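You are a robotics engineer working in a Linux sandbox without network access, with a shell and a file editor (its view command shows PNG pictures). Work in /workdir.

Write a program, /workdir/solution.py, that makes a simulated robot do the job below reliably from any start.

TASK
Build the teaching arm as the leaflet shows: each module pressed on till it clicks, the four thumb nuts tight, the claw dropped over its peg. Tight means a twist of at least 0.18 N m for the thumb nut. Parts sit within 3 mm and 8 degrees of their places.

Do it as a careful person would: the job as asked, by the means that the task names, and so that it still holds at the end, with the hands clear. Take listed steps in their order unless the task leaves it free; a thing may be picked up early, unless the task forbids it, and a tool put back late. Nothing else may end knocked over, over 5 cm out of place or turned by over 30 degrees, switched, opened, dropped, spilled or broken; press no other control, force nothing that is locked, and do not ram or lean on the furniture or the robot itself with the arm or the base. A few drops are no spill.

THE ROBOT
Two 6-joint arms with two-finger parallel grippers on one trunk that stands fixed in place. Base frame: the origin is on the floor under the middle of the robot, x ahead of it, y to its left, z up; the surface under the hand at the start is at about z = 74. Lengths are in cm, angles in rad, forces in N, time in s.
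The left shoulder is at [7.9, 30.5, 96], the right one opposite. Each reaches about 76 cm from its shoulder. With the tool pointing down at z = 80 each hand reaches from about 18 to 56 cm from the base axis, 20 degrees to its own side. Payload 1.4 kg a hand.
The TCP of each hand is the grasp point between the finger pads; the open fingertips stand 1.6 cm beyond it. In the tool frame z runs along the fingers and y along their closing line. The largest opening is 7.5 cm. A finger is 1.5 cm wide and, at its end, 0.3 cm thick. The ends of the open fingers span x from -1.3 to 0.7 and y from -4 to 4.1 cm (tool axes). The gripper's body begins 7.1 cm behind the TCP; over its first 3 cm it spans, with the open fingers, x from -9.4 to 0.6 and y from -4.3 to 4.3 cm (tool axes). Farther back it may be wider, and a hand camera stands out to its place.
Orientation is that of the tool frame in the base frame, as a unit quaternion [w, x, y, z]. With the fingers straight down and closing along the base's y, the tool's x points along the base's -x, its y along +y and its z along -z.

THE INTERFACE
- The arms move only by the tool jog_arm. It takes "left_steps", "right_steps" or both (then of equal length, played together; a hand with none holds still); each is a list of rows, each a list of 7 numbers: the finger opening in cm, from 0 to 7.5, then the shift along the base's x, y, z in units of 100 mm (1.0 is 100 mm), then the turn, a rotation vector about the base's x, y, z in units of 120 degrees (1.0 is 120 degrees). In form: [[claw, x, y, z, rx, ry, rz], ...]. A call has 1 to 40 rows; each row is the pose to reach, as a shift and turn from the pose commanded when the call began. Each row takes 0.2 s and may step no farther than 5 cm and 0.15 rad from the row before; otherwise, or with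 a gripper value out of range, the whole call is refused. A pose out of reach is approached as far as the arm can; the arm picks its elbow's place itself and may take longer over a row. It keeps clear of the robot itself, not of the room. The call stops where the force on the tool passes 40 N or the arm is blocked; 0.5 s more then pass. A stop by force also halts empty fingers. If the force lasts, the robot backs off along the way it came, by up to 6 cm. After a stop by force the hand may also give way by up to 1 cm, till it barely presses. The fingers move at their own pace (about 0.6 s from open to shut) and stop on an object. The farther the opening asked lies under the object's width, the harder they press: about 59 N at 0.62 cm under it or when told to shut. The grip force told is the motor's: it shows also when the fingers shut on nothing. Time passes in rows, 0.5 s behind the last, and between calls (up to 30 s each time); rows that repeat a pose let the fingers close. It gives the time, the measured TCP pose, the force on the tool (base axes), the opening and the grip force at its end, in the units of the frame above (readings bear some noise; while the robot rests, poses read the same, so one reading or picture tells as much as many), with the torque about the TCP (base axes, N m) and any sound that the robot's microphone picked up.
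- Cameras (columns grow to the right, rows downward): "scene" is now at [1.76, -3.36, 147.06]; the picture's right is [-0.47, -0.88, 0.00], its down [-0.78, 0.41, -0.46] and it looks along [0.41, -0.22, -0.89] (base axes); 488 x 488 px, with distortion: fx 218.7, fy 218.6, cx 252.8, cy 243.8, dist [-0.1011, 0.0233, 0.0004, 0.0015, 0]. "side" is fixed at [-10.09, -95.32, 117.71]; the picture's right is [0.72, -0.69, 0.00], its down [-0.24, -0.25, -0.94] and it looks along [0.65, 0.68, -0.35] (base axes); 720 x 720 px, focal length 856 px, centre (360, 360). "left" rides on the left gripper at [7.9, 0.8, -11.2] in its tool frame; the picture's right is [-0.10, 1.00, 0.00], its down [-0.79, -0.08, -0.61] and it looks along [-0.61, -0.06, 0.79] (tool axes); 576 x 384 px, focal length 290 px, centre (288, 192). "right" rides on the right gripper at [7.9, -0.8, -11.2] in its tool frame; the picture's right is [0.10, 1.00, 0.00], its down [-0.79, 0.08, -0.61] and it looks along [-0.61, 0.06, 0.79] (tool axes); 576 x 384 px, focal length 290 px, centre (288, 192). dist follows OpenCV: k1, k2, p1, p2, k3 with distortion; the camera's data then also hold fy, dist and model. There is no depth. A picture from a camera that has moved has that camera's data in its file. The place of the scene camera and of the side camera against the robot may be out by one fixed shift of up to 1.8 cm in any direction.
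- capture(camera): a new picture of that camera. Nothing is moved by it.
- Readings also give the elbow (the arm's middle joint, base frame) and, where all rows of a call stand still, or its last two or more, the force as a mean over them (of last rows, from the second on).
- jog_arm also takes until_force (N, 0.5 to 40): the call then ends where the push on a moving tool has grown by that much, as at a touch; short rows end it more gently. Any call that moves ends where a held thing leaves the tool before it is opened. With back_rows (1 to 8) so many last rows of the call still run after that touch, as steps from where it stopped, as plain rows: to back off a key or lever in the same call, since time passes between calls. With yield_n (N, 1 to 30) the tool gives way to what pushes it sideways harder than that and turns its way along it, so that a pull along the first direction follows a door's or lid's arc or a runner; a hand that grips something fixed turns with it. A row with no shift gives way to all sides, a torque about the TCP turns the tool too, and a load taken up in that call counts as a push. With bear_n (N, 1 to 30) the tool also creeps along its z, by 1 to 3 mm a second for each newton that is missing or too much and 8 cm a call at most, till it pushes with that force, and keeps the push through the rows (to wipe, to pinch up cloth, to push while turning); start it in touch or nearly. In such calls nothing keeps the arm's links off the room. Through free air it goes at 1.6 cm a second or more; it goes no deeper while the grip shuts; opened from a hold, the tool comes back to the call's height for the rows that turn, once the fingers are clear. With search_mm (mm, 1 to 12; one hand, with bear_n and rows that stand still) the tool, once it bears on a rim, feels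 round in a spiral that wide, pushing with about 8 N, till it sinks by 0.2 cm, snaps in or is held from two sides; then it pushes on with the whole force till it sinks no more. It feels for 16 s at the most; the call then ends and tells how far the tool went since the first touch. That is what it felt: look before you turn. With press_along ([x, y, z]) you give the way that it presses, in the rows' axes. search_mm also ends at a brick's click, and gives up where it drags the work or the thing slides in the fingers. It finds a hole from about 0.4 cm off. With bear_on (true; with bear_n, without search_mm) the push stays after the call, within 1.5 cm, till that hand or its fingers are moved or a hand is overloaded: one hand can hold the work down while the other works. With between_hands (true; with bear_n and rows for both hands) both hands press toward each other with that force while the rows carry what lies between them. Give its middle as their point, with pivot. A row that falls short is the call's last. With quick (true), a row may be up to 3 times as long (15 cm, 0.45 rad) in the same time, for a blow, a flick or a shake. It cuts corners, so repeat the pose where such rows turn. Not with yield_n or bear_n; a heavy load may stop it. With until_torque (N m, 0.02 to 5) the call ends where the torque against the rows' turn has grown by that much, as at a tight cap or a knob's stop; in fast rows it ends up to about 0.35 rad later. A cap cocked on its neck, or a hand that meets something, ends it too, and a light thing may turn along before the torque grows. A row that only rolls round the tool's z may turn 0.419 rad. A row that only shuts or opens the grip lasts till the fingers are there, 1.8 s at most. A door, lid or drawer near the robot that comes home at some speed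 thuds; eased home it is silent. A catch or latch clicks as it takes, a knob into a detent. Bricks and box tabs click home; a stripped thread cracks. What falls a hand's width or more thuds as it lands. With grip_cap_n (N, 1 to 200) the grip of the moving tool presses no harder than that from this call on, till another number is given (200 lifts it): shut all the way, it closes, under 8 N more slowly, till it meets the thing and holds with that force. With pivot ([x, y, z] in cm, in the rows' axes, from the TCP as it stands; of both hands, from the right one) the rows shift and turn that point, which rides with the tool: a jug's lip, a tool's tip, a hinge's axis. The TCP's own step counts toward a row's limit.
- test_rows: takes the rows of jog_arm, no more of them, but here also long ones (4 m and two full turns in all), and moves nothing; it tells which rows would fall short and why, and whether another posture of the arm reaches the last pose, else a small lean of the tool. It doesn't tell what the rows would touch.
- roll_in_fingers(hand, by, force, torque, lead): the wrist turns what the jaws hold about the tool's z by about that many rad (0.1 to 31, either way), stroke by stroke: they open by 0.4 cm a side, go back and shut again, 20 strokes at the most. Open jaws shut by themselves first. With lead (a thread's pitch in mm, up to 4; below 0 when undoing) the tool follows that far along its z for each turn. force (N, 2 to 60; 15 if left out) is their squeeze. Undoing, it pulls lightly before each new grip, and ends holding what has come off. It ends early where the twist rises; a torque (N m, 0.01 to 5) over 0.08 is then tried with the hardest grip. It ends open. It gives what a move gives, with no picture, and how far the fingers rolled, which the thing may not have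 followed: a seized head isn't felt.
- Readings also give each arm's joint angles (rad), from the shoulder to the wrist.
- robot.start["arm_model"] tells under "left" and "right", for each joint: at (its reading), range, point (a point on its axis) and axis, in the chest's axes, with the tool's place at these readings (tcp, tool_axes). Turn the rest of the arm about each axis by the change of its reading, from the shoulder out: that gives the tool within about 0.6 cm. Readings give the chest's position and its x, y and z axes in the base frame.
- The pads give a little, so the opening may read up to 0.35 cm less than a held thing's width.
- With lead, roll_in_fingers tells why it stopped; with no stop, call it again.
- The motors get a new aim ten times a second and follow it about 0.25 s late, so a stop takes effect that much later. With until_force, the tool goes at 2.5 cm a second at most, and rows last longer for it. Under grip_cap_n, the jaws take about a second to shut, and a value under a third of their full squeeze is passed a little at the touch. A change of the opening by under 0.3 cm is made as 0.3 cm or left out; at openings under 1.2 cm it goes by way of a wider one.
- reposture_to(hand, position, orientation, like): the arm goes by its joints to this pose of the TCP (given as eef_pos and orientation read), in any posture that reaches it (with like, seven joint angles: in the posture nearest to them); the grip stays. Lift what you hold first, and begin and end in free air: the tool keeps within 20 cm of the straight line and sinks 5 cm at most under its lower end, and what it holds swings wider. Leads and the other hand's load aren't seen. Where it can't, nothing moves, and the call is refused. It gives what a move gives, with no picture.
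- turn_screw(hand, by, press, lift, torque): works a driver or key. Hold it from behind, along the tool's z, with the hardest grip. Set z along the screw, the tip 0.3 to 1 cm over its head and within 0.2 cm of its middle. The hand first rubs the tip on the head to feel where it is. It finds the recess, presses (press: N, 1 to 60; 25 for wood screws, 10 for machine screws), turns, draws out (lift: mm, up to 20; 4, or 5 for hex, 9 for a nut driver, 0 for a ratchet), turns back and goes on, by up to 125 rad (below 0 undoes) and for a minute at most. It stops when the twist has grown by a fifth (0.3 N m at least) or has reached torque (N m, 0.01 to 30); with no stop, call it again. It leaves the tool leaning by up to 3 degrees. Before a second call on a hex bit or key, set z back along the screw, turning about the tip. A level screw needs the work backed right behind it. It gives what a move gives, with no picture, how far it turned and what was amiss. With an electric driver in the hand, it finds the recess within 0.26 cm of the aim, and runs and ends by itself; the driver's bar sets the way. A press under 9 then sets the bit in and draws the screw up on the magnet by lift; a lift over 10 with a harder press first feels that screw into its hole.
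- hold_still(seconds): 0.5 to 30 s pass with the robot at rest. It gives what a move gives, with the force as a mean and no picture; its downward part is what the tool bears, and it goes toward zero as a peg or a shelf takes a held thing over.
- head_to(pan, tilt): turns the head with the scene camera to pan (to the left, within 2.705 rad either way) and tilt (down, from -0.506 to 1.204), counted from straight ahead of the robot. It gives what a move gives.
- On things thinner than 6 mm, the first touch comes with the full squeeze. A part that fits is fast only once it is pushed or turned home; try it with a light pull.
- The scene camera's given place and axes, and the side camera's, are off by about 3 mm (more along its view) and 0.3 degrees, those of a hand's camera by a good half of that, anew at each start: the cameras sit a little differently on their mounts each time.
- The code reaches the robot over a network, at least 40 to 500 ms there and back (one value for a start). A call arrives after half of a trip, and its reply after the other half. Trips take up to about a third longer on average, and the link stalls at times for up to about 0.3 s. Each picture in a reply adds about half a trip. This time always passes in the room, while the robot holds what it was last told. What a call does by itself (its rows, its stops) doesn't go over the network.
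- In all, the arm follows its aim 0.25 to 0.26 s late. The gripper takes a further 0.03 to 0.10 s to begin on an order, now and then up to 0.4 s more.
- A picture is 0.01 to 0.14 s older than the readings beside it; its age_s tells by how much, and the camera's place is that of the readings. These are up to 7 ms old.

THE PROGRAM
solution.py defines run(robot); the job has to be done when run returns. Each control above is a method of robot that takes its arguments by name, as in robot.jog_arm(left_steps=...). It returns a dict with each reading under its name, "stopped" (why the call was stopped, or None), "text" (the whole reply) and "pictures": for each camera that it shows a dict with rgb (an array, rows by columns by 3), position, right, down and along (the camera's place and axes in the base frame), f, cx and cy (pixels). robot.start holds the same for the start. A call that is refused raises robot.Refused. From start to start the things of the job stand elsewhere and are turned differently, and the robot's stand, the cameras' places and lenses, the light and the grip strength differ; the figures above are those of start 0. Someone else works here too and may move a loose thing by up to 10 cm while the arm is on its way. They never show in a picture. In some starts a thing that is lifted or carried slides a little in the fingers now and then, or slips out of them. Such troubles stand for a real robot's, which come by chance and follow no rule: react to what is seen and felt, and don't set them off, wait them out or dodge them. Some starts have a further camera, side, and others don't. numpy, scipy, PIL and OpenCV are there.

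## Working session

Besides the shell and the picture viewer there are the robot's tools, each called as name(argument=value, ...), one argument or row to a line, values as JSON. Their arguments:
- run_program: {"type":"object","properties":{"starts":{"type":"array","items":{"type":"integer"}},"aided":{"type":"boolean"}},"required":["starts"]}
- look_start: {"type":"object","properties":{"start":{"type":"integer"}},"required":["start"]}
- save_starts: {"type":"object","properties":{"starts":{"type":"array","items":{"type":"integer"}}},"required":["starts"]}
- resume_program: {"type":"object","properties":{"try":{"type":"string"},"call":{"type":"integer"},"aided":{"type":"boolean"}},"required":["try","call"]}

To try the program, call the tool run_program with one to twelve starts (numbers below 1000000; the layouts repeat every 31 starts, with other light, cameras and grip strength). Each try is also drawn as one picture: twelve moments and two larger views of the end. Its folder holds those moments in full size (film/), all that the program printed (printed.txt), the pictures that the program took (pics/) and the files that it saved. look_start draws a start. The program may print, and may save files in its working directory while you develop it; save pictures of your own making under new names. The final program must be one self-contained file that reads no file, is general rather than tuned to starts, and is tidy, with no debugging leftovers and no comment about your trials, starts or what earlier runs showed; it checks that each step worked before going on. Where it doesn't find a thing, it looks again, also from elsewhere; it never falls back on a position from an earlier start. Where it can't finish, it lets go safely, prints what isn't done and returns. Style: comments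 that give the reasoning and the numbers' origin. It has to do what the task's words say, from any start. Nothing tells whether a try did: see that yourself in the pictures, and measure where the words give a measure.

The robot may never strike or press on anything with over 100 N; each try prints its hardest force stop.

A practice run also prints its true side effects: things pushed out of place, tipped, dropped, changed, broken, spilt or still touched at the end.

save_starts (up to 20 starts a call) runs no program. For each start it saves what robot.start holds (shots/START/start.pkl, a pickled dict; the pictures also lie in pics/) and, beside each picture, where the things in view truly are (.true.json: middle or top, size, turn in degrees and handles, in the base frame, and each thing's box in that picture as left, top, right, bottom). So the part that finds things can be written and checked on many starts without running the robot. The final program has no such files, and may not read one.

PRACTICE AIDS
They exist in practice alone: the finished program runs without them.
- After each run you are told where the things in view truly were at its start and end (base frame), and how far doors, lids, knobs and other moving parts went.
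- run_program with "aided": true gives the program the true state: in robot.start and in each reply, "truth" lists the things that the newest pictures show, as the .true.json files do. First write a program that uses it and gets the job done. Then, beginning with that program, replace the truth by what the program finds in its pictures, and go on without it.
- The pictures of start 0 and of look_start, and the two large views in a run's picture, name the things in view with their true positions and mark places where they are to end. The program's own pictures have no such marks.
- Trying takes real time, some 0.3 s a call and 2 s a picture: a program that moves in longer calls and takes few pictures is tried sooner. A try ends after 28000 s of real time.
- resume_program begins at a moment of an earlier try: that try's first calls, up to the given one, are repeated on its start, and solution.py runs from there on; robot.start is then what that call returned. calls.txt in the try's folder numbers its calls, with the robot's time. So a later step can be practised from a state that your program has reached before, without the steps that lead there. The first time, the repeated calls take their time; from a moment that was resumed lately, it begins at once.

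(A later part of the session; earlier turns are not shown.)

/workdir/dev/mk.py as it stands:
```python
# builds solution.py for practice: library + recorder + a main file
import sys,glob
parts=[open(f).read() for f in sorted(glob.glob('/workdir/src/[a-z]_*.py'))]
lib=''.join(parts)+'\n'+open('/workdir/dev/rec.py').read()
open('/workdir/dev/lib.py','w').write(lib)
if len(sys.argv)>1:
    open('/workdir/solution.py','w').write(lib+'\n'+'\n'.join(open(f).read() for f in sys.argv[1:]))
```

```bash
cd /workdir/dev; python mk.py; cat t_leaf.py; cd ../runs; R=$(ls -d 036_* 035_* 033_*); cd ../dev; time (echo $R | xargs -n 18 -P 2 python t_leaf.py | sort -n)
```

```text
# replays the survey of recorded runs up to the leaflet, and compares ways to find it
from tools import *
import lib
class Replay:
    class Refused(Exception): pass
    def __init__(s,run,N=22):
        f=open(f'/workdir/runs/{run}/calls.pkl','rb'); s.start=pickle.load(f); s.L=[pickle.load(f) for _ in range(N)]; s.n=0; s.clock=0
    def __getattr__(s,name):
        if name.startswith('__'): raise AttributeError(name)
        def call(**kw):
            c=s.L[s.n]
            if c[1]!=name: raise SystemExit(f'diverged at {s.n+1}: {name} vs {c[1]}')
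            s.n+=1; r=dict(c[3])
            if r.get('pictures'): k,p=pic(c); r['pictures']={k:p}
            return r
        return call
class Done(Exception): pass
lib.snap=lambda *a:None
if __name__=='__main__':
  out={}
  for run in sys.argv[1:]:
    r=Replay(run); job=lib.Job(r); w=job.world
    def search(s,thing,*a,_f=lib.World.search,**k):
        if thing.name=='tray': raise Done
        return _f(s,thing,*a,**k)
    w.search=search.__get__(w)
    t=time.time()
    try: job.survey()
    except Done: pass
    except SystemExit as e: print(run,e); continue
    b=w['base'].pose; l=w['leaflet'].pose
    print(int(run.split('start')[1])%31,run,'rel',(l-b)[:2,3].round(1),'yaw',round(yaw_of(l)/DEG,1),'bright',w.arms[0].table_tint[2].round(2),round(time.time()-t),flush=True)
1 035_start218 rel [24. -7.] yaw -8.0 bright 4.96 3
1 036_start249 rel [24. -7.] yaw -8.0 bright 5.02 3
2 035_start219 rel [15. -2.] yaw -6.0 bright 5.1 3
3 033_start189 rel [18.  0.] yaw -2.0 bright 5.17 3
4 035_start221 rel [16.  3.] yaw -2.0 bright 5.24 3
4 036_start252 rel [16.  3.] yaw -2.0 bright 5.04 3
6 036_start254 rel [23. -9.] yaw -6.0 bright 5.02 3
7 035_start224 rel [22.  2.] yaw -6.0 bright 5.06 3
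9 035_start226 rel [24. -4.] yaw 2.0 bright 5.11 3
9 036_start257 rel [24. -4.] yaw 2.0 bright 5.15 3
10 033_start196 rel [18.  2.] yaw -4.0 bright 5.19 3
11 033_start197 rel [20.  6.] yaw -2.0 bright 5.08 3
11 035_start228 rel [20.  6.] yaw -2.0 bright 5.01 3
11 036_start259 rel [20.  6.] yaw 2.0 bright 5.36 3
13 033_start199 rel [18. -8.] yaw 8.0 bright 5.08 3
13 035_start230 rel [18. -8.] yaw 8.0 bright 5.11 3
13 036_start261 rel [18. -8.] yaw 8.0 bright 5.11 3
16 035_start233 rel [17.  0.] yaw -2.0 bright 4.94 3
16 036_start264 rel [17. -0.] yaw -2.0 bright 5.17 3
17 033_start203 rel [19.  2.] yaw -6.0 bright 5.04 3
17 036_start265 rel [19.  2.] yaw -6.0 bright 5.14 3
18 033_start204 rel [19. -9.] yaw -4.0 bright 5.13 3
19 033_start205 rel [18. -3.] yaw -2.0 bright 4.9 3
19 035_start236 rel [18. -3.] yaw -2.0 bright 5.06 3
20 036_start268 rel [20. -1.] yaw 4.0 bright 5.1 3
22 033_start208 rel [21. -4.] yaw 4.0 bright 4.89 3
23 035_start240 rel [ 16. -12.] yaw -8.0 bright 5.15 3
23 036_start271 rel [ 16. -12.] yaw -6.0 bright 5.05 3
24 033_start210 rel [23. -6.] yaw -4.0 bright 5.15 3
25 033_start211 rel [19. 11.] yaw 2.0 bright 5.05 3
26 035_start243 rel [17. -0.] yaw 2.0 bright 5.1 3
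27 036_start275 rel [20. -5.] yaw 6.0 bright 5.03 3
28 033_start214 rel [ 12. -14.] yaw 2.0 bright 5.14 3
29 033_start215 rel [23.  5.] yaw 2.0 bright 4.98 3
30 035_start247 rel [15. 11.] yaw -6.0 bright 5.17 3
30 036_start278 rel [15. 11.] yaw -4.0 bright 5.17 3
real	0m50.599s
user	1m25.618s
sys	0m12.369s
```

```bash
cd /workdir/src; sed -n 1,400p h_job.py
```

```text
# ---------------------------------------------------------------- setting a part on

class Hunt:
    """Where a socket may truly take its peg, given where it was seen to stand on the rim."""

    STEP = .02
    GRID = np.stack(np.meshgrid(*[np.arange(-15, 16) * STEP] * 2), -1)
    PLAY = .06          # the clearance of the kit's joints, and about the scatter of a move

    def __init__(self, cov):
        self.odds = np.exp(-.5 * (self.GRID @ np.linalg.inv(cov) * self.GRID).sum(-1))

    def missed(self, at):
        self.odds *= 1 - .75 * np.exp(-(abs(self.GRID - at).max(-1) / self.PLAY) ** 4)

    def best(self):
        chance = cv2.GaussianBlur(self.odds, (0, 0), self.PLAY / self.STEP)
        return self.GRID.reshape(-1, 2)[chance.argmax()]


def watch(world, arm, touched=False):
    """A picture with a part in the hand. A touch bends the arm in ways that it doesn't read."""
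    thing, kalman = arm.held, world.kalman
    kalman.loosen(thing, [.01, .005, .01, .1 * DEG, .25 * DEG, .1 * DEG])
    if touched:
        kalman.loosen(arm.tool, spread6(.08, .08, .25, .25))
        kalman.loosen(world['base'], spread6(.03, 0, 0, .2))
    view = arm.capture()
    return view, world.follow_held(arm, view)


def let_go(arm, opening, distance, rest=None, ease=None):
    """Opens and draws back along the fingers from the pose rest, after easing to a command."""
    arm.held = None
    rest, ease = arm.tool.pose if rest is None else rest, arm.aim if ease is None else ease
    poses = np.array(arm.line([back(rest, distance)], 1.1, start=rest))
    rows = [ease] * 3 + arm.rows_for(poses[arm.room(arm.joints_for(poses)) > -.05])
    arm.jog(rows + rows[-1:], [arm.opening] * 2 + [opening] * (len(rows) - 1))
    arm.unsettle(0)


class Fitting:
    """Sets the part that a hand holds onto its seat."""

    # Blur makes the held part look a little larger, and so nearer to the camera, than it is.
    NEARER = .04

    def __init__(self, world, part, plan, engaged):
        self.world, self.part, self.plan, self.arm = world, part, plan, plan.arm
        self.thing, self.host = world[part.name], world[part.host]
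        self.seat = part.seat @ plan.spin
        self.aside = np.zeros(2)
        # Whether the part is on its peg, and the pose and command at which the hand leaves it.
        self.engaged, self.rest, self.ease = engaged, None, None

    def in_hand(self):
        ray = unit(self.thing.local[:3, 3] - self.arm.camera.local[:3, 3])
        return pose(self.NEARER * ray) @ self.thing.local

    def goal(self, height, aside=None, twist=0.):
        """The tool's pose that has the part this high over its seat."""
        aside = self.aside if aside is None else aside
        return (self.host.pose @ pose((*aside, height)) @ self.seat @ pose(yaw=twist)
                @ inv(self.in_hand()))

    def see(self, touched=False):
        """The part's shift from its seat, from a new picture."""
        view, supports = watch(self.world, self.arm, touched)
        if not touched:
            self.world.confirm(self.arm, view, supports, self.world['base'])
        if self.thing.support < .3 and not self.engaged:
            raise Setback('it does not show in the hand')
        T = inv(self.host.pose) @ self.arm.tool.pose @ self.in_hand()
        log('  see', sys._getframe(1).f_code.co_name, 'T' if touched else 'F', fmt(step_between(self.seat, T)), 'F', self.arm.force, 'aim', self.aside, 'ray', unit(move(inv(self.host.pose), self.thing.pose[:3, 3]) - move(inv(self.host.pose), self.arm.camera.pose[:3, 3])))   #DEV
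        return T[:3, 3] - self.seat[:3, 3]

    def bear(self, force):
        return self.arm.give(-UP * force, self.thing.pose[:3, 3])

    def enter(self):
        """Gets the socket over its peg: aims by eye, lowers, and tries again after a miss.

        The joints have no chamfer and little more play than a move of the arm scatters.
        """
        arm, depth = self.arm, self.part.depth
        self.see()
        hunt = None
        for _ in range(12):
            # Coming from above leaves the joints' friction as it will be on the way down.
            over = [self.goal(depth + 1.2)] if hunt else []
            for _ in range(3):
                arm.steer(*over, self.goal(depth + .7), stride=.6)
                over, shift = [], self.see()
                if np.linalg.norm(shift[:2] - self.aside) < .35 and shift[2] > depth + .2:
                    break
            if not hunt:
                slopes = self.thing.within(self.host)[1][:2]
                hunt = Hunt(2 * slopes @ self.world.kalman.cov @ slopes.T + .04 ** 2 * np.eye(2))
            arm.steer(self.goal(depth + .45), self.goal(depth - .45), stride=.2, free=False)
            for may_slide in (self.plan.grip.hold.width > 1.38, False):
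                shift = self.see(touched=True)
                if self.part.clicks and -.18 <= shift[2] - depth < -.05:
                    # A push fit can hold it up just inside the socket, where it looks as on the rim.
                    rows = arm.rows_for([self.goal(depth - .45, .7 * shift[:2])])
                    arm.jog([rows[0] + self.bear(6)] * 2)
                    shift = self.see(touched=True)
                if self.is_in(shift):
                    return
                if shift[2] < depth + .15:
                    hunt.missed(shift[:2])
                self.aside = hunt.best()
                if not may_slide or shift[2] > depth + .35:
                    break
                self.slide(shift[:2])
        raise Setback('it does not go onto its seat')

    def is_in(self, shift):
        if self.part.kind == 'nut':
            return self.over_stud(shift) and self.catch_thread(shift)
        self.engaged = shift[2] < self.part.depth - .18 and np.linalg.norm(shift[:2]) < .35
        if self.engaged:
            self.aside = .7 * shift[:2]
        return self.engaged

    def slide(self, start):
        """Drags the part from the rim across the socket's place and back, bearing on it lightly.

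        The soft arm winds up by about half a centimetre before the part follows.
        """
        way = self.aside - start
        far = np.linalg.norm(way) + .55
        spots = [start + unit(way) * s for s in np.r_[np.arange(.1, far, .11), far, far]]
        poses = [self.goal(self.part.depth - .1, spot) for spot in spots + [self.aside]]
        self.arm.jog([q + self.bear(3.5) for q in self.arm.rows_for(poses)])

    def over_stud(self, shift):
        """A picture tells least about distance, so only the miss across the line of sight counts."""
        miss = shift - UP * min(shift[2], self.part.depth)
        sight = unit((self.thing.pose - self.arm.camera.pose)[:3, 3]) @ self.host.pose[:3, :3]
        return miss[2] < .2 and np.linalg.norm(np.cross(miss, sight)) < .12

    def catch_thread(self, shift):
        """Gives the nut its first turn, and tries with a light pull whether it has taken."""
        arm, aside, low = self.arm, .7 * shift[:2], shift[2] - .1
        rows = arm.rows_for([self.goal(low, aside, FIRST_TURN * k / 7) for k in range(1, 8)])
        self.engaged, self.rest, self.ease = True, self.goal(low, aside, FIRST_TURN), rows[-1]
        arm.jog([q + self.bear(4) for q in rows + rows[-1:]])
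        height = self.see(touched=True)[2]
        # Its faces look alike, but the thread takes from only one; else it slides down the stud.
        if height < self.part.depth / 2:
            self.engaged, self.thing.local = False, self.thing.shape.overturned(self.thing.local)
            raise Setback('it is upside down', blame=False)
        # This raises a loose nut by about 0.4 cm.
        arm.jog([arm.rows_for([raised(self.rest, .16)])[0] - self.bear(3.5)] * 2)
        self.engaged = self.see(touched=True)[2] < height + .15
        return self.engaged

    def push(self):
        """Pushes the part home: till it clicks, or as hard as its kind needs."""
        arm, part = self.arm, self.part
        # The stiffest click takes 24 N, and the arm stops by itself at 40 N.
        enough = {'spacer': 0, 'claw': 0, 'deck': 8, 'battery': 20}.get(part.kind, 29)
        for _ in range(4):
            self.rest = self.goal(0)
            rows = arm.rows_for(arm.line([self.rest], .45))
            # Friction leaves the hand bearing a little at that command, so it can't undo a click.
            self.ease, rows = rows[-1], [q + self.bear(2.5) for q in rows]
            force, goal = 2.5, min(enough, 20) + 2
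            while goal < 56:
                rows += [self.ease + self.bear(f) for f in np.arange(goal, force, -6)[::-1]]
                arm.jog(rows + rows[-1:])
                log('  push', goal, arm.force, arm.clicks, fmt(step_between(self.rest, arm.tool.pose)))   #DEV
                if arm.clicks or arm.force[2] > enough - 1 or enough < 10:
                    break
                if arm.force[2] < 8 and arm.tool.pose[2, 3] < self.rest[2, 3] - 1.2:
                    self.engaged = self.world['base'].found = False
                    raise Setback('there is nothing under it')
                rows, force, goal = [], goal, goal + np.clip(enough + 2 - arm.force[2], 3, 8)
            if arm.clicks:
                return
            if enough > 10:
                arm.jog([self.ease + self.bear(4)] * 2)
            shift = self.see(touched=True)
            # A spacer drops the last bit by itself.
            if shift[2] < (.7 if part.kind == 'spacer' else .13) and not part.clicks:
                return
            if shift[2] < .13 and self.holds_fast():
                return
            if shift[2] > part.depth - .1:
                self.engaged = False
                break
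            self.wiggle(shift[2])
        raise Setback('it does not go home')

    def holds_fast(self):
        self.arm.jog([self.arm.rows_for([self.goal(.15)])[0] - self.bear(2.5)] * 3)
        return self.see(touched=True)[2] < .15

    def wiggle(self, height):
        """Frees a part that sticks on its way down."""
        angles = np.arange(1, 17) * np.pi / 4
        poses = [self.goal(height - .1, .3 * np.array([np.cos(a), np.sin(a)]), DEG * np.sin(a / 2))
                 for a in angles] + [self.goal(height - .1, np.zeros(2))]
        self.arm.jog([q + self.bear(5) for q in self.arm.rows_for(poses)])
        self.aside = np.zeros(2)

    def leave(self, height, doubt):
        """Lets go of the part on its peg, and looks at how high it has stayed."""
        thing = self.thing
        thing.rest_on(self.host, raised(self.seat, height), spread6(.07, doubt, .7, 1.5))
        self.world.kalman.loosen(self.world['base'], spread6(.1, 0, 0, .6))
        let_go(self.arm, self.plan.release, self.plan.grip.standoff - 1, self.rest, self.ease)
        support = self.world.study(self.arm, self.arm.capture()).get(thing, SURE)
        log('  released', fmt(step_between(self.seat, thing.local)), round(float(support), 2), 'clicks', self.arm.clicks)   #DEV
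        # A click is proof enough, and a spacer can't leave its stud.
        if support < .3 and not self.arm.clicks and self.part.kind != 'spacer':
            thing.found = False
            raise Setback('it does not show on its seat')

    def run(self):
        arm, part = self.arm, self.part
        arm.clicks = 0
        try:
            if not self.engaged:
                self.enter()
            if part.kind != 'nut':
                self.push()
        except Setback:
            # Moving off with a part that is on its peg would drag the whole base along.
            if self.engaged:
                self.rest = self.ease = None
                self.thing.fitted = part.kind in ('nut', 'spacer') or arm.clicks > 0
                self.leave({'nut': part.depth, 'spacer': 0}.get(part.kind, part.depth / 2), .3)
            else:
                arm.steer(raised(arm.tool.pose, 2.), free=False)
            raise
        self.thing.fitted = True
        self.leave(part.depth - .08 if part.kind == 'nut' else 0, .15)


# ---------------------------------------------------------------- running a nut down

class Tightening:
    """Turns a nut that has caught its thread, stroke by stroke, till it is tight.

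    The pads slip on the nut at about 0.012 N m for each newton of squeeze. That limits the twist
    to less than what would turn the whole base on the table (about 0.6 N m).
    """

    WIDTH, OPEN = 2.45, 4.4
    # A free nut reads up to 0.13 N m from the joints' friction; tight is 0.18 more than that.
    FREE, TIGHT = .17, .33
    # In long sweeps the joints trail their commands by this much more than in small steps.
    FRICTION = 1.8

    def __init__(self, world, part, swing, squeeze):
        self.world, self.part, self.swing, self.arm = world, part, swing, swing.arm
        self.nut, self.squeeze, self.firm = world[part.name], squeeze, 40
        self.middle = self.heading = (swing.first + swing.last) / 2

    def height(self):
        return self.nut.local[2, 3] - self.part.seat[2, 3]

    def at(self, heading):
        """The tool's pose; while the nut stands high there is room to take it lower down."""
        seat = raised(self.part.seat, max(self.height(), 0) / 2)
        return self.swing.at(move(self.world['base'].pose, seat[:3, 3]), heading)

    def arc(self, end):
        """The rows that swing the hand on to this heading."""
        count = int(np.ceil(abs(end - self.heading) / self.swing.stride))
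        headings, self.heading = np.linspace(self.heading, end, count + 1), end
        return self.arm.rows_for(self.at(headings), self.FRICTION)

    def see(self):
        """Takes a picture; returns how far the hand is from where it should be."""
        world, arm = self.world, self.arm
        world.kalman.loosen(self.nut, spread6(.005, .05, .1, 0))
        world.kalman.loosen(arm.tool, spread6(.08, .08, .25, .25))
        world.kalman.loosen(world['base'], spread6(.1, 0, 0, .6))
        view = arm.capture()
        world.confirm(arm, view, world.study(arm, view), world['base'])
        log('  nut %.2f'%self.height(), 'F', arm.force, 'off', fmt(step_between(self.at(self.heading), arm.tool.pose)), 'base', world['base'].pose[:2, 3], '%.1f'%(yaw_of(world['base'].pose) / DEG), 'offset', arm.offset / DEG)   #DEV
        return np.linalg.norm(step_between(self.at(self.heading), arm.tool.pose)[:3])

    def come_in(self):
        """Comes along the fingers from free air, which shows what the commands are off by."""
        arm = self.arm
        arm.steer(back(self.at(self.heading), 4.5), back(self.at(self.heading), 2.5), stride=1.2)
        arm.steer(self.at(self.heading), free=False)

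    def return_to(self, heading):
        """Opens, swings back and sees that the fingers stand on either side of the nut's axis.

        A tilted fingertip reaches down beside the nut only with one corner, so half a centimetre
        off it would squeeze the nut's rim and ride up on it.
        """
        arm = self.arm
        rows = self.arc(heading)
        arm.jog([arm.aim] + rows[1:] + rows[-1:], self.OPEN, quick=True)
        for attempt in range(6):
            miss = self.see()
            if miss > .8 or miss > .35 and attempt == 2:
                self.come_in()
                continue
            arm.offset += .6 * (arm.aim - arm.q - arm.drag - arm.offset)
            if miss < .35:
                return
            arm.steer(self.at(heading), free=False)
        raise Setback('the fingers do not come to stand beside it')

    def turn_to(self, heading, force, **manner):
        """Grips and turns; returns the twist at the end. The squeeze is full 0.62 cm under."""
        arm, rows = self.arm, self.arc(heading)
        opening = self.WIDTH - .62 * force / self.squeeze
        arm.jog(rows[:1] + rows + rows[-1:], [self.OPEN] + [opening] * (len(rows) + 1), quick=True,
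                **manner)
        log('  turned', 'tq', arm.torque, 'grip', arm.squeeze, arm.gap, 'F', arm.force, 'off', fmt(step_between(self.at(self.heading), arm.tool.pose)))   #DEV
        return arm.torque[2]

    def stroke(self):
        """One long turn with a light grip; returns whether the nut may have come to its seat.

        Pads that slip on it for long would walk off it, so a rising twist ends the turn.
        """
        arm, low = self.arm, self.height() < .2
        self.return_to(self.swing.first)
        try:
            twist = self.turn_to(self.swing.last, 27, **({'until_torque': .12} if low else {}))
        except Stopped:
            turned = yaw_of(arm.tool.pose @ inv(self.at(self.middle)))
            log('  stopped at', round(turned / DEG), 'tq', arm.torque, 'grip', arm.squeeze, arm.gap, 'F', arm.force)   #DEV
            self.heading = self.middle + turned
            return True
        return arm.squeeze < 7 or low and twist > self.FREE

    def prove(self):
        """Turns on in small steps with a firmer grip; returns whether it twice reads tight."""
        self.return_to(self.middle + 15 * DEG)
        twists = [0, self.turn_to(self.middle + 5 * DEG, self.firm)]
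        if self.arm.squeeze < self.firm / 4:
            self.nut.found = False
            raise Setback('the fingers have missed it')
        while sorted(twists)[-2] < self.TIGHT and len(twists) < 9 and self.heading > self.swing.last:
            if len(twists) > 3 and max(twists) < self.FREE:
                break
            self.arm.jog(self.arc(self.heading - 5 * DEG)[1:])
            twists.append(self.arm.torque[2])
        log('  prove', self.firm, np.array(twists), self.arm.squeeze)   #DEV
        twist = sorted(twists)[-2]
        # In between, it is the pads that slip.
        self.firm += 8 * (.22 < twist < self.TIGHT)
        return twist >= self.TIGHT

    def run_down(self):
        sweep, unproved = self.swing.first - self.swing.last, 0
        # Twice the six turns of the thread are allowed for.
        for _ in range(int(24 * np.pi / sweep)):
            # The pictures give the height to about a turn of the 1 mm thread.
            unproved += sweep * (self.height() < .13)
            if self.stroke() or unproved > 2 * np.pi:
                unproved = 0
                if self.prove():
                    return True
        return False

    def visit(self, work):
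        """Comes to the nut, does the work and draws back."""
        self.see()
        try:
            self.come_in()
            return work()
        finally:
            # Opening before anything else, as the least turn back would slacken it.
            self.arm.opening = self.OPEN
            let_go(self.arm, self.OPEN, 3.5)

    def run(self):
        """A nut can bind short of its seat and be free again after it has been let go.

        So it has to prove tight on a further visit, and on three if it still looks high.
        """
        for _ in range(4):
            if not self.visit(self.run_down):
                break
            if all(self.visit(self.prove) for _ in range(1 if self.height() < .07 else 3)):
                return
        raise Setback('it does not get tight')


# ---------------------------------------------------------------- the job

class Job:
    def __init__(self, robot):
        self.robot, self.world = robot, World(robot)
        self.chance, self.failures = np.random.default_rng(0), 0
        # Each hand's full squeeze, the arm that last moved, and the latest grip with its gap.
        self.squeeze, self.last_arm, self.grip, self.gap = {}, None, None, 0.
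```

```bash
cd /workdir/src; sed -n 400,740p h_job.py
```

```text
        self.squeeze, self.last_arm, self.grip, self.gap = {}, None, None, 0.
        self.done = []

    def whim(self, count):
        return self.chance.uniform(0, .5 * min(self.failures, 3), count)

    # ---- getting about

    def park(self, arm):
        side = np.sign(arm.foot[1])
        T = pose((30, 42 * side, 99), tool_axes(20 * DEG * side, 5 * DEG))
        if np.linalg.norm(step_between(T, arm.tool.pose)[:3]) > 11:
            travel(self.world, arm, arm.inverse(T))

    def bring(self, arm, q, opening=None):
        for other in self.world.arms:
            if other is not arm:
                self.park(other)
        travel(self.world, arm, q, opening)
        self.last_arm = arm

    def view_of(self, arm, spot, **how):
        """A picture of a spot, or None if the arm can't get one."""
        q = vantage(self.world, arm, np.array(spot, float), **how)
        if q is None:
            return None
        self.bring(arm, q, WIDEST)
        return arm.capture()

    # ---- finding

    def survey(self):
        """Finds the base, then photographs the table to both sides of it."""
        world = self.world
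        right, left = world.arms
        for y in (-12, -35, 5, -55):
            view = self.view_of(right, (50, y, TABLE_Z))
            world.take_tint(right, [view])
            merit, T = world.sight_base(right, view)
            if merit > .25:
                break
        else:
            raise Setback('the base is not to be seen')
        shots = [(right, view)]
        for arm, offsets in ((right, ((14, -8), (16, -32), (-6, -14), (-6, -34))),
                             (left, ((0, 0), (14, 16), (16, 36), (-6, 14), (-6, 36)))):
            for offset in offsets:
                view = self.view_of(arm, (*(T[:2, 3] + offset), TABLE_Z))
                shots += [(arm, view)] if view else []
        world.survey(shots)
        for name in SOUGHT:
            if not world[name].known:
                try:
                    self.seek(world[name])
                except Setback as setback:
                    print(f'{setback}; it will be sought again later')

    def seek(self, thing):
        """Looks for a lost thing: around its last place from several sides, then everywhere."""
        world = self.world
        thing = next(t for t in thing.chain()[::-1] if not t.found)
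        base, last = world['base'].pose[:3, 3], thing.pose[:3, 3]
        views = []
        if last.any():
            views = [(last, 17, 0), ((*last[:2], TABLE_Z), 23, .6), ((*last[:2], TABLE_Z), 23, -.6)]
        spots = [base + (dx, dy, 0) for dx in (-14, 2, 18) for dy in (-42, -21, 0, 21, 42)]
        spots.sort(key=lambda spot: np.linalg.norm(spot - last))
        views += [(spot, 20, swing) for swing in (0, .6) for spot in spots]
        log('SEEK', thing.name, last)   #DEV
        for spot, height, swing in views:
            shot = self.look_at(spot, height=height, swing=swing)
            if not shot:
                continue
            if thing.name in PLATEAUS:
                found = world.relock(*shot, thing) or world.find(*shot, thing)
            else:
                found = world.relock(*shot, thing) or world.find(*shot, thing, range(6), ASTRAY)
                found = found and (thing.parent or self.examine(thing))
            if found:
                return
        raise Setback(f'the {thing.name} is not to be seen')

    def look_at(self, spot, **how):
        """The nearer arm and its picture of a spot, or None."""
        arm = min(self.world.arms, key=lambda arm: np.linalg.norm(arm.foot - spot))
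        view = self.view_of(arm, spot, **how)
        if view:
            self.world.study(arm, view)
        return view and (arm, view)

    def examine(self, thing):
        """Takes close-ups from three sides, as one picture doesn't tell how a fallen part lies."""
        world, spot = self.world, move(thing.pose, thing.shape.middle)
        thing.found, shots, close_ups = False, [], []
        for swing in (-.8, .8, 0):
            shot = self.look_at(spot, height=12, swing=swing)
            if shot:
                shots.append(shot)
                close_ups.append(world.evidence(*shot))
        if shots and world.find(*shots[-1], thing, range(6), LIKELY, close_ups):
            for arm, view in shots:
                arm.recall(view)
                world.study(arm, view)
            log('   examined', thing.name, thing.pose[:3, 3], round(lean_of(thing.pose) / DEG, 1))   #DEV
        return thing.found

    # ---- handling

    def pick(self, part, plan):
        world, arm, grip = self.world, plan.arm, plan.grip
        thing, planned = world[part.name], world[part.name].pose
        standoff = grip.standoff
        self.bring(arm, arm.joints_for(back(planned @ grip.pose, standoff)), plan.opening)
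        for far in (True, False):
            view = arm.capture()
            world.confirm(arm, view, world.study(arm, view), thing)
            if far and part.kind == 'disc' and thing.parent is None:
                world.read_peg(arm, view, thing)
            moved = step_between(planned, thing.pose)
            log('  approach', fmt(step_between(arm.tool.pose, thing.pose @ grip.pose)), 'moved', fmt(moved))   #DEV
            if np.linalg.norm(moved[:3]) > 2 or np.linalg.norm(moved[3:]) > 12 * DEG:
                raise Setback('it lies elsewhere than thought', blame=False)
            if far:
                arm.steer(*(back(thing.pose @ grip.pose, d) for d in (standoff - .8, 2.2)), stride=1.2)
        rows = arm.rows_for(arm.line([back(thing.pose @ grip.pose, d) for d in (1.5, 0)], .8))
        arm.jog(rows + rows[-1:] * 3, [plan.opening] * (len(rows) + 1) + [0, 0])
        log('  gripped', arm.gap, arm.squeeze, arm.force, fmt(step_between(arm.tool.pose, thing.pose @ grip.pose)))   #DEV
        self.gap = arm.gap
        if not grip.hold.width - grip.hold.boss - .43 < self.gap < grip.width + .27:
            self.world.kalman.loosen(thing, spread6(.5, .1, 2, 8))
            let_go(arm, plan.opening, standoff)
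            raise Setback(f'the fingers met something {self.gap:.1f} cm wide')
        self.squeeze[arm] = arm.squeeze
        if world['stand'].parent is thing:
            world['stand'].attach(None)
        thing.attach(arm.tool)
        arm.held, self.grip, thing.support, thing.fitted = thing, grip, 0, False
        self.square_up(arm, thing, grip)

    def lift(self, arm, rise):
        world, thing = self.world, arm.held
        arm.steer(raised(arm.tool.pose, rise), stride=1.2)
        world.kalman.loosen(thing, [.04, .01, .04, .1 * DEG, .4 * DEG, .1 * DEG])
        before = thing.local   #DEV
        watch(world, arm)
        log('  lifted', fmt(step_between(before, thing.local)), round(float(thing.support), 2), arm.gap)   #DEV

    def square_up(self, arm, thing, grip):
        """Feeds in that shutting the fingers has centred the part and laid it flat to the pads."""
        kalman, flat_sided = self.world.kalman, grip.hold.closing is not None
        yaw = 6 if flat_sided else 2 if thing.kind == 'disc' else 0
        # Pads that have missed a boss hold the part by the middle of its body.
        centre = grip.centre * [arm.gap > grip.hold.width - .43, 1, 1]
        # A part that is met askew either turns to the pads or stays wedged by its corners.
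        if grip.skew and arm.gap < grip.hold.width + .1:
            thing.local = thing.local @ pose(centre, yaw=grip.skew) @ pose(-centre)
        elif grip.skew:
            flat_sided = False
        kalman.loosen(thing, [.05 + .4 * abs(grip.skew), .4, .03, 2 * DEG, .7 * DEG, yaw * DEG],
                      thing.local[:3, :3] @ about(2, grip.heading))
        T, slopes = thing.within(arm.tool)
        lever = T[:3, :3] @ centre
        rows = [(slopes[:3] - cross_matrix(lever) @ slopes[3:])[1]]
        residuals, spread = [-(T[:3, 3] + lever)[1]], [.04]
        for axis in [UP] + flat_sided * [about(2, grip.heading)[:, 0]]:
            along = T[:3, :3] @ axis
            rows.append(-(cross_matrix(along) @ slopes[3:])[1])
            residuals.append(-along[1])
            spread.append(.4 * DEG)
        kalman.observe(np.array(rows), np.array(residuals), spread)

    def put_down(self, arm, spot, opening):
        """Sets the held part on the table, feeling for it."""
        world, thing = self.world, arm.held
        self.bring(arm, arm.joints_for(raised(spot, 2.5) @ inv(thing.local)))
        watch(world, arm)
        arm.steer(raised(spot, .7) @ inv(thing.local), stride=.7)
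        unloaded = arm.force[2]
        for height in (-.1, -.4, -.7, -1.):
            arm.steer(raised(spot, height) @ inv(thing.local), stride=.3, free=False)
            log('  down', height, arm.force, unloaded)   #DEV
            if arm.force[2] > unloaded + 3:
                break
        thing.rest_on(None, thing.shape.on_table(thing.pose), spread6(.3, .03, .2, 3))
        let_go(arm, opening, self.grip.standoff)
        view = arm.capture()
        world.confirm(arm, view, world.study(arm, view), thing)

    def relay(self, part, spot, plan):
        """Takes a part to another spot on the table."""
        thing = self.world[part.name]
        self.pick(part, plan)
        self.lift(plan.arm, 3.5)
        arrival = spot @ plan.spin @ plan.grip.pose @ thing.local
        self.put_down(plan.arm, thing.shape.on_table(arrival), plan.release)

    def set_aside(self, arm):
        """Puts the held part on a free spot that leaves the hand room, lying as it does now."""
        thing = arm.held
        spots = free_spots(self.world, thing, rest_of(thing.pose))
        grasps = spots @ inv(thing.local)
        rooms = [(*hand_room(self.world, arm, thing, [raised(grasps[k], .4)], self.grip, 2.5, (1.4,)),
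                  spots[k]) for k in np.argsort(strain(arm, grasps, 3.5))[:40]]
        opening, _, spot = max(rooms, key=lambda room: min(room[1], .1))
        self.put_down(arm, spot, opening)

    def free_hands(self):
        """After a setback: sets down what a hand still holds, and draws the hands back."""
        world = self.world
        for arm in world.arms:
            thing = arm.held
            if thing:
                arm.jog([arm.aim] * 2)
            if thing and arm.gap < .3:
                # It has slipped out, and lies somewhere below.
                thing.rest_on(None, thing.shape.on_table(thing.pose), spread6(1, .05, .5, 6))
                arm.held, thing.found = None, False
            elif thing:
                if arm.gap < self.gap - 1:
                    # It has slipped, and the fingers have caught it by its narrower top.
                    top = thing.pose[2, 3] + thing.shape.extent(thing.pose[2, :3])[1]
                    fall = max(0, top - move(arm.tool.pose, PAD)[2] - .7)
                    thing.local = inv(arm.tool.pose) @ raised(thing.pose, -fall)
                self.set_aside(arm)
            elif clearance(world, arm, arm.q, arm.gap)[0] < .5:
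                let_go(arm, max(arm.opening, min(arm.gap + 1.2, WIDEST)), 4)

    # ---- one part after another

    def shift_of(self, part):
        """How far a part is from its seat."""
        T = inv(self.world[part.host].pose) @ self.world[part.name].pose
        return T[:3, 3] - part.seat[:3, 3]

    def is_on(self, part):
        """Only what was pushed home counts: a part that falls onto its seat merely looks so."""
        fast = part.clicks or part.kind == 'nut'
        return self.world[part.name].fitted and abs(self.shift_of(part)).max() < (1.2 if fast else .3)

    def set_on(self, part):
        """Takes a part to its seat, by way of the table where that gives a much better grip."""
        world, thing = self.world, self.world[part.name]
        for _ in range(4):
            righting = rest_of(thing.pose) and plan_righting(world, part, thing.pose, self.whim)
            if righting:
                log('===== righting', part.name, rest_of(thing.pose), rest_of(righting[0]))   #DEV
                self.relay(part, *righting)
        if rest_of(thing.pose):
            raise Setback('it lies toppled over')
        *aside, height = self.shift_of(part)
        over_seat = np.linalg.norm(aside) < .5
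        engaged = over_seat and thing.parent is world[part.host] and height < part.depth - .1
        for _ in range(3):
            target = world[part.host].pose @ part.seat
            plan = plan_move(world, part, thing.pose, target, True, self.whim)
            cost = plan.cost if plan else np.inf
            stopover = cost > 1.6 and not over_seat and plan_stopover(
                world, part, thing.pose, target, self.whim)
            if not stopover or stopover[0] + 1.2 > cost:
                break
            _, spot, plan = stopover
            log('===== stopover', part.name, plan.arm.side, round(plan.grip.heading / DEG), round(plan.grip.tilt / DEG), round(plan.grip.skew / DEG), 'cost %.1f -> %.1f' % (cost, stopover[0]), spot[:2, 3])   #DEV
            self.relay(part, spot, plan)
            plan = None
        if not plan:
            raise Setback('no hand can take it to its seat')
        log('=====', part.name, plan.arm.side, round(plan.grip.heading / DEG), round(plan.grip.tilt / DEG), 'cost %.1f' % plan.cost, plan.opening, plan.release)   #DEV
        self.pick(part, plan)
        fitting = Fitting(world, part, plan, engaged)
        if not engaged:
            self.lift(plan.arm, max(3.5, over_seat * (part.depth + 2 - height)))
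            self.bring(plan.arm, plan.arm.joints_for(fitting.goal(part.depth + 2)))
        fitting.run()

    def tighten(self, part):
        world = self.world
        swing = plan_swing(world, world[part.name], (world['base'].pose @ part.seat)[:3, 3],
                           Tightening.OPEN, self.last_arm)
        arm = swing.arm
        log('===== strokes', part.name, arm.side, 'tilt', round(swing.grip.tilt / DEG), 'sweep', round((swing.first - swing.last) / DEG), 'secs', round(swing.seconds()))   #DEV
        dump(self, f'j{ROBOT.n}_tig{part.name[-1]}.pkl')   #DEV
        tightening = Tightening(world, part, swing, self.squeeze.get(arm, 55.))
        self.bring(arm, arm.joints_for(back(tightening.at(tightening.heading), 4.5)), Tightening.OPEN)
        tightening.run()

    def fit(self, part):
        """Gets one part on, starting afresh after each setback. Returns whether it is on."""
        thing, self.failures = self.world[part.name], 0
        for attempt in range(14):
            try:
                if attempt:
                    self.free_hands()
                for needed in (self.world['base'], thing):
                    while not needed.known:
                        self.seek(needed)
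                if not self.is_on(part):
                    self.set_on(part)
                if self.is_on(part):
                    thing.attach(self.world[part.host])
                    if part.kind == 'nut':
                        self.tighten(part)
                    return True
            except (Setback, self.robot.Refused) as setback:
                print(f'{part.name}: {setback}')
                log('SETBACK', part.name, setback, '|', ' '.join(f'{f.name}:{f.lineno}' for f in traceback.extract_tb(setback.__traceback__)))   #DEV
                self.failures += getattr(setback, 'blame', True)
                if self.failures > 4:
                    break
                # Repeated trouble may mean that it doesn't lie the way it seems to.
                thing.found &= self.failures < 2 or thing.parent is not None
        return False

    def run(self):
        try:
            self.survey()
            self.build()
        except (Setback, self.robot.Refused) as setback:
            print(setback)
        self.finish()

    def build(self):
        for part in PARTS[len(self.done):]:
            dump(self, f'j{ROBOT.n}_{part.name[:3] + part.name[-1]}.pkl')   #DEV
            if not self.fit(part):
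                break
            self.done.append(part)

    def finish(self):
        """Lets go of everything, takes the hands clear and says what is not done."""
        for step in (self.free_hands, *(lambda arm=arm: self.park(arm) for arm in self.world.arms)):
            try:
                step()
            except (Setback, self.robot.Refused) as setback:
                print(setback)
        missing = [part.name for part in PARTS if part not in self.done]
        print('Not done: ' + ', '.join(missing) if missing else 'The teaching arm is built.')
        log('END', missing)   #DEV
```

```bash
cd /workdir/src; cat b_shapes.py c_vision.py
```

```text
# ---------------------------------------------------------------- the kit's shapes
# Sizes are in cm, measured in hand-camera pictures of the kit. Each shape has its origin in the
# middle of its underside (under its socket, if it has one) and its x along the base's when fitted.

BASE_TOP, TRAY_TOP, STAND_TOP = 1.385, .8, 1.4
STUDS = [(x, y) for y in (3.6, -3.6) for x in (-8.7, .3)]       # those far from the robot first
LEAFLET_WIDTH, LEAFLET_SLOPE = 41.5, 1.08


def seat_wall(x, y, length, width):
    """The low white wall around a module's seat on the base."""
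    thick, z = .29, (BASE_TOP, 1.87)
    return ([box(WHITE, span(x, length), span(y + s * (width - thick) / 2, thick), z) for s in SIDES]
            + [box(WHITE, span(x + s * (length - thick) / 2, thick), span(y, width), z) for s in SIDES])


def claw_link(side, start, end):
    dx, dy = np.subtract(end, start)
    x, y = np.add(start, end) / 2
    return box(GREY, span(x, np.hypot(dx, dy)), span(side * y, .59), (.02, 1.13),
               side * np.arctan2(dy, dx))


# A socket shows as a dark patch; it tells whether a fallen part lies upside down.
SOCKET = box(BLACK, 1.4, .9, (-.03, 0))
SHAPES = {kind: Shape(solids) for kind, solids in {
    'base': [box(SLATE, 21.76, 13., (.77, BASE_TOP)),
             *[rod(STEEL, .56, x, y, (BASE_TOP, 5.6)) for x, y in STUDS],
             *[rod(ALU, .56, x, y, (5.6, 6.38)) for x, y in STUDS],
             *seat_wall(-4.21, 0, 4.65, 2.67), *seat_wall(6.79, -3.79, 6.29, 3.69),
             *seat_wall(6.79, 3.02, 6.27, 4.67),
             *[rod(BLACK, 3.17, a * 9.48, b * 5.08, (0, .15)) for a in SIDES for b in SIDES]],
    'battery': [box(BLUE, 5.52, 2.93, (0, 1.78))],
    'board': [box(BLACK, 5.48, 3.91, (0, 1.35)), box(GREEN, 5.28, 3.7, (1.35, 1.44)),
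              box(WHITE, span(1.39, 1.38), 2.37, (1.44, 1.71)),
              box(GOLD, span(1.39, .43), 1.55, (1.71, 2.34)),
              box(BLACK, span(-1.28, 1.36), span(-.08, 1.36), (1.44, 1.56)),
              box(WHITE, span(-1.31, 2.2), span(1.4, .59), (1.44, 1.62))],
    'radio': [box(RED, 1.35, 2.34, (0, 1.93)), box(ALU, .83, 1.66, (1.93, 1.97)),
              box(BLACK, .5, 1.6, (-.03, 0))],
    'servo': [box(BLACK, 3.92, 1.93, (0, 1.11)), box(STEEL, 3.92, 1.93, (1.11, 2.29)),
              box(BLACK, 3.92, 1.93, (2.29, 3.5)), rod(WHITE, 1.48, 0, 0, (3.5, 4.42)),
              box(GOLD, .97, .55, (4.42, 5.22))],
    'spacer': [rod(MIRROR, 1.39, 0, 0, (0, 3.77)), rod(BLACK, .63, 0, 0, (-.01, 3.78))],
    'nut': [rod(GOLD, 2.58, 0, 0, (0, 1.235)), rod(ANY, .6, 0, 0, (-.01, 1.245))],
    'deck': [box(ORANGE, 11.08, 5.2, (0, .54)),
             *[box(ORANGE, span(s * 4.5, 2.18), 9.37, (0, .54)) for s in SIDES],
             *[rod(ANY, .68, a * 4.5, b * 3.6, (.53, .55)) for a in SIDES for b in SIDES],
             rod(ANY, 1.59, 0, 0, (.53, .55))],
    'disc': [rod(WHITE, 5.18, 0, 0, (0, 1.27)), box(GREY, 1.34, .79, (1.27, 2.16)),
             box(BLACK, 1.05, .65, (-.03, 0))],
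    'shoulder': [box(ORANGE, 4.2, 2.4, (0, .79)), box(BLACK, 4.15, 2.34, (.79, 3.35)), SOCKET,
                 box(GREY, 1.36, .83, (3.35, 4.24)), rod(WHITE, 2.01, 0, (-1.4, 1.4), 2.08)],
    'upper': [*[box(ORANGE, 2.96, span(s * 1.33, .3), (0, 5.75)) for s in SIDES],
              box(SLATE, 2.74, 2.36, (0, 1.35)), box(GREY, 2.74, 2.36, (4.98, 5.75)),
              box(GREY, 1.34, .84, (5.75, 6.63)),
              *[rod(ANY, 1.05, 0, span(s * 1.33, .32), z) for s in SIDES for z in (2.28, 3.99)]],
    'elbow': [box(BLACK, 3.15, 1.94, (0, 2.66)), box(GREY, 1.36, .83, (2.66, 3.54)),
              rod(WHITE, 1.5, 0, (-1.19, 1.19), 1.68)],
    'forearm': [box(ORANGE, 2.76, 2.38, (0, 1.74)), box(ORANGE, (1.38, 8.94), 1.93, (0, .45)), SOCKET,
                *[box(ORANGE, (1.38, 5.77), span(s * 1.05, .28), (0, 1.74)) for s in SIDES],
                box(GREY, 1.32, .81, (1.74, 2.63)), box(GREY, span(7.49, 1.36), .81, (.45, 1.34))],
    'head': [box(WHITE, 2.18, 2.57, (0, 2.35)), rod(BLACK, 1.25, (1.09, 1.57), 0, 1.57), SOCKET],
    'claw': [box(BLACK, 2.95, 3.31, (0, 1.97)),
             *[rod(WHITE, 1.39, .49, s * .8, (1.97, 2.19)) for s in SIDES],
             *[claw_link(s, (1.39, 1.31), (3.65, 2.28)) for s in SIDES],
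             *[claw_link(s, (3.65, 2.28), (6., 1.41)) for s in SIDES]],
    'tray': [box(WHITE, 19.98, 9.95, (0, .7))],
    'stand': [box(WHITE, 10.35, 7.89, (0, .34)),
              *[box(WHITE, span(s * 4.5, .8), 7.89, (0, STAND_TOP - .05)) for s in SIDES]],
    'leaflet': [box(WHITE, (.5, 16.), 42., (0, .2)),
                *Shape([box(WHITE, (0, 30.), LEAFLET_WIDTH, (-.4, 0)),
                        box(ANY, (.8, 29.2), 39.9, (0, .02))])
                .placed(pose((0, 0, .3), about(1, -LEAFLET_SLOPE)))],
}.items()}
DISC_BODY, DISC_PEG = (Shape([solid]) for solid in SHAPES['disc'].solids[:2])


# ---------------------------------------------------------------- pictures

def colour_features(rgb):
    """Log red/green, log blue/green and log brightness: light and colour cast only shift them."""
    log = np.log(np.asarray(rgb, 'f4') + 10)
    return np.stack([log[..., 0] - log[..., 1], log[..., 2] - log[..., 1], log.mean(-1)], -1)


# Each colour's features less the table's, as they spread in hand pictures of the kit:
# three means, three standard deviations and the correlations 0-1, 0-2 and 1-2.
COLOURS = np.array([
    (0, 0, 0, .5, .5, .8, 0, 0, 0),                                 # anything
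    (-.003, .003, -.061, .026, .025, .182, -.05, .09, -.11),        # table
    (.121, -.064, -1.161, .054, .055, .268, -.62, .40, -.44),       # black
    (.153, -.089, -.493, .026, .027, .167, -.08, -.03, .01),        # slate
    (.141, -.080, -.562, .033, .034, .281, -.36, .24, -.33),        # grey
    (.186, -.175, .240, .028, .026, .197, -.12, -.09, -.06),        # white
    (.755, -.656, -.277, .141, .160, .288, -.53, -.32, .17),        # orange
    (.350, -.898, -.329, .087, .120, .289, -.12, -.12, .15),        # gold
    (-.357, -.561, -.570, .283, .104, .253, -.23, .43, -.16),       # green
    (1.174, -.023, -.882, .137, .089, .277, -.01, -.09, -.04),      # red
    (-.249, .392, -.504, .139, .110, .345, -.51, .41, -.35),        # blue
    (.167, -.139, .048, .036, .041, .195, -.59, .14, -.21),         # aluminium
    (.065, -.021, -.505, .067, .054, .232, -.80, -.24, .21),        # steel
    (.110, -.080, -.250, .060, .060, .330, -.80, .20, -.20),        # what mirrors its surroundings
    (.164, -.119, -.783, .031, .033, .215, -.30, .24, -.26),        # finger
])
TINT = COLOURS[:, :3].astype('f4')
WHITEN = np.array([np.linalg.cholesky(np.linalg.inv(
    np.outer(row[:3], row[:3]) * [[1, row[3], row[4]], [row[3], 1, row[5]], [row[4], row[5], 1]]))
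    for row in COLOURS[:, 3:]], 'f4')


def misfit(features, colour):
    z = np.einsum('...i,...ij->...j', features - TINT[colour], WHITEN[colour])
    return (z * z).sum(-1)


def likeness(features, colour):
    """Log likelihood of a colour: zero at four standard deviations, long-tailed for shadows."""
    z = (features - TINT[colour]) @ WHITEN[colour]
    return (6 - 5 * np.log1p((z * z).sum(-1) / 7)).astype('f4')


class View:
    """One hand-camera picture, its colours taken relative to the blue of the table."""

    def __init__(self, picture, table_tint):
        self.rgb = picture['rgb'].astype('f4')
        self.size = np.array(self.rgb.shape[1::-1])
        self.focal = picture['f']
        self.centre = np.array([picture['cx'], picture['cy']]) - .5
        axes = np.array([picture['right'], picture['down'], picture['along']]).T
        self.reported = pose(picture['position'], nearest_rotation(axes))
        self.features = colour_features(cv2.GaussianBlur(self.rgb, (0, 0), .6)) - table_tint

    def project(self, points):
        return points[..., :2] / np.maximum(points[..., 2:], .5) * self.focal + self.centre

    def rays(self, pixels):
        flat = (pixels.reshape(-1, 2) - self.centre) / self.focal
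        return np.c_[flat, np.ones(len(flat))]

    def inside(self, pixels, margin=0):
        return ((pixels >= margin) & (pixels < self.size - 1 - margin)).all(-1)


def sample(image, pixels):
    return cv2.remap(image, pixels.astype('f4'), None, cv2.INTER_LINEAR,
                     borderMode=cv2.BORDER_REPLICATE)


class Edges:
    """The visible edge points of one shape, each with up to three steps in the picture near it."""

    def __init__(self, view, items, k, table, reach):
        self.view, self.count = view, 0
        shape, T = items[k]
        eye = -T[:3, 3] @ T[:3, :3]
        spacing = 4 * max(np.linalg.norm(eye - shape.middle), 8) / view.focal
        points, directions = shape.outline(eye, spacing)
        seen = move(T, points)
        pixels = view.project(seen)
        tangent = view.project(move(T, points + .02 * directions)) - pixels
        keep = (seen[:, 2] > 3) & view.inside(pixels, 4)
        keep &= np.linalg.norm(tangent, axis=1) * seen[:, 2] > .005 * view.focal
        if keep.sum() < 6:
            return
        points, z, pixels, tangent = points[keep], seen[keep, 2:], pixels[keep], unit(tangent[keep])
        normal = tangent[:, ::-1] * [1, -1]

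        # Rays to both sides of each point tell whether it shows, and between which colours.
        beside = pixels[:, None] + np.array([[-2.2], [-.4], [.4], [2.2]]) * normal[:, None]
        depth, colour, facing, item = (a.reshape(len(z), 4, *a.shape[1:])
                                       for a in cast(items, view.rays(beside), table))
        left, right = colour[:, 1], colour[:, 2]
        keep = (depth[:, 1:3] > z - .25).all(1)
        keep &= ((item[:, 1:3] == k) & (depth[:, 1:3] < z + .35)).any(1)
        keep &= ~((item != k) & (depth < z - .3)).any(1)
        keep &= (left != right) | ((facing[:, 1] * facing[:, 2]).sum(1) < .8)
        if keep.sum() < 6:
            return
        self.points, self.pixels, self.normal = points[keep], pixels[keep], normal[keep]
        self.count = len(self.points)
        left, right, colour = left[keep], right[keep], colour[keep]
        vague = np.isin([left, right], (ANY, STEEL, MIRROR)).any(0)
        narrow = (colour[:, 0] != left) | (colour[:, 3] != right)
        self.trust = (np.where(left == right, .25, 1) * np.where(narrow, .4, 1)
                      * np.where(vague, .5, 1))
        self._match(tangent[keep], left, right, vague, reach)

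    def _match(self, tangent, left, right, vague, reach):
        """Scores every step along each normal by its strength and the colours to its sides."""
        offsets = np.arange(-reach - 2, reach + 2.1, .5)
        line = self.pixels[:, None] + offsets[:, None] * self.normal[:, None]
        profile = sum(sample(self.view.rgb, line + s * tangent[:, None]) for s in (-1.2, 0, 1.2))
        rise = (profile[:, 5:-3] - profile[:, 3:-5]) / 3
        strength = np.sqrt(rise.mean(-1) ** 2 + .5 * rise.var(-1))
        features = sample(self.view.features, line)
        fit = 1 / (1 + (misfit(features[:, :-8], left[:, None]) / 45) ** 2)
        fit /= 1 + (misfit(features[:, 8:], right[:, None]) / 45) ** 2
        weight = np.array([2, 2, 1.])
        wanted = (TINT[right] - TINT[left]) * weight
        got = (features[:, 7:-1] - features[:, 1:-7]) * weight
        agreement = np.clip(.2 + 1.3 * (unit(got) * unit(wanted)[:, None]).sum(-1), 0, 1)
        distinct = ~vague & (np.linalg.norm(wanted, axis=1) > .3)
        score = fit * np.where(distinct[:, None], agreement, .6) / (1 + (8 / (strength + .1)) ** 2)
        before, at, after = strength[:, :-2], strength[:, 1:-1], strength[:, 2:]
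        score = score[:, 1:-1] * ((at >= before) & (at > after))
        vertex = np.clip(.5 * (before - after) / np.minimum(before - 2 * at + after, -1e-6), -1, 1)
        best = np.argsort(-score, 1)[:, :3]
        self.weights = np.take_along_axis(score, best, 1)
        self.offsets = np.take_along_axis(offsets[5:-5] + .5 * vertex, best, 1)

    def system(self, T, blur):
        """Residuals, weights and slopes for a step of the shape, given as T in camera axes."""
        seen = move(T, self.points)
        shift = ((self.view.project(seen) - self.pixels) * self.normal).sum(1)
        residuals = self.offsets - shift[:, None]
        weights = self.weights * np.exp(-.5 * (residuals / blur) ** 2)
        total = weights.sum(1)
        self.hit = total / (total + .15)
        lateral = self.normal * self.view.focal / seen[:, 2:]
        slope = np.c_[lateral, -(lateral * seen[:, :2]).sum(1) / seen[:, 2]]
        return ((weights * residuals).sum(1) / (total + 1e-12), self.hit * self.trust,
                np.c_[slope, np.cross(seen - T[:3, 3], slope)])

    def support(self):
        """The share of the expected edges that the picture bears out."""
        return self.hit @ self.trust / self.trust.sum()


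class Evidence:
    """How much better each colour explains each pixel than what is known to be there."""

    CELL = 2

    def __init__(self, view, camera, items):
        self.view, self.camera, self.to_camera = view, camera, inv(camera)
        width, height = view.size
        self.pixels = np.stack(np.meshgrid(np.arange(0, width, self.CELL),
                                           np.arange(0, height, self.CELL)), -1)
        features = view.features[::self.CELL, ::self.CELL]
        self.like = np.stack([likeness(features, c) for c in range(len(TINT))])
        self.like[ANY] = 0
        # Beyond the table's rim anything may show, so nothing counts there.
        self.blue = cv2.morphologyEx((self.like[TABLE] > 2).astype('u1'), cv2.MORPH_OPEN,
                                     np.ones((5, 5)))
        self.on_table = np.zeros_like(self.blue)
        if self.blue.any():
            cv2.fillConvexPoly(self.on_table, cv2.convexHull(cv2.findNonZero(self.blue)), 1)
        self.back = np.maximum(self.like[TABLE], 0)
        self.depth = np.full(self.back.shape, np.inf)
        self.explain(items)

    def explain(self, items):
        """Takes known things (shape, pose in the base frame) out of the running."""
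        depth, colour, _, item = (a.reshape(self.back.shape + a.shape[1:]) for a in cast(
            [(s, self.to_camera @ T) for s, T in items], self.view.rays(self.pixels),
            self.to_camera @ pose(UP * TABLE_Z)))
        for c in np.unique(colour[item >= 0]):
            covered = (colour == c) & (item >= 0)
            grown = cv2.dilate(covered.astype('u1'), np.ones((3, 3))) > 0
            self.back[grown] = np.maximum(self.back, self.like[WHITE if c == ANY else c])[grown]
        self.depth = np.minimum(self.depth, np.where(item >= 0, depth, np.inf))

    def score(self, shape, poses, thinning=1):
        """Per pose: the gain summed over the surface (cm2), the area that shows, that in all."""
        places, normals, colours, areas = (a[::thinning] for a in shape.skin())
        seen = (self.to_camera @ poses).astype('f4')
        eyes = -(seen[:, None, :3, 3] @ seen[:, :3, :3])[:, 0]
        facing = thinning * areas * np.maximum(unit(eyes - shape.middle) @ normals.T, 0)
        x, y, z = np.moveaxis(seen[:, :3, :3] @ places.T.astype('f4') + seen[:, :3, 3:], 1, 0)
        scale = self.view.focal / self.CELL / np.maximum(z, 1)
        u = (x * scale + (self.view.centre[0] / self.CELL + .5)).astype(int)
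        v = (y * scale + (self.view.centre[1] / self.CELL + .5)).astype(int)
        rows, columns = self.back.shape
        inside = (u > 0) & (u < columns) & (v > 0) & (v < rows) & (z > 3)
        cell = (v * columns + u) * inside
        weight = facing * (inside & (self.depth.take(cell) > z - .5) & (colours != ANY))
        gain = self.like.take(cell + colours * self.back.size) - self.back.take(cell)
        return (np.clip(gain, -3, 3) * weight).sum(1), weight.sum(1), facing.sum(1)

    def shows_table(self, places):
        pixels = self.view.project(move(self.to_camera, places))
        return sample(self.blue, pixels / self.CELL) * self.view.inside(pixels)

    def spots(self, shape, height):
        """Places at this height where some colour of the shape lies unexplained."""
        _, _, colours, areas = shape.skin()
        main = [c for c in set(colours) - {ANY} if areas[colours == c].sum() > .12 * areas.sum()]
        free = (self.like[main].max(0) - self.back > 1.5) & (self.on_table > 0)
        free = cv2.morphologyEx(free.astype('u1'), cv2.MORPH_OPEN, np.ones((2, 2))) > 0
        rays = self.view.rays(self.pixels[free]) @ self.camera[:3, :3].T
        rays = rays[rays[:, 2] < -.2]
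        return self.camera[:3, 3] + rays * (height - self.camera[2, 3]) / rays[:, 2:]
```

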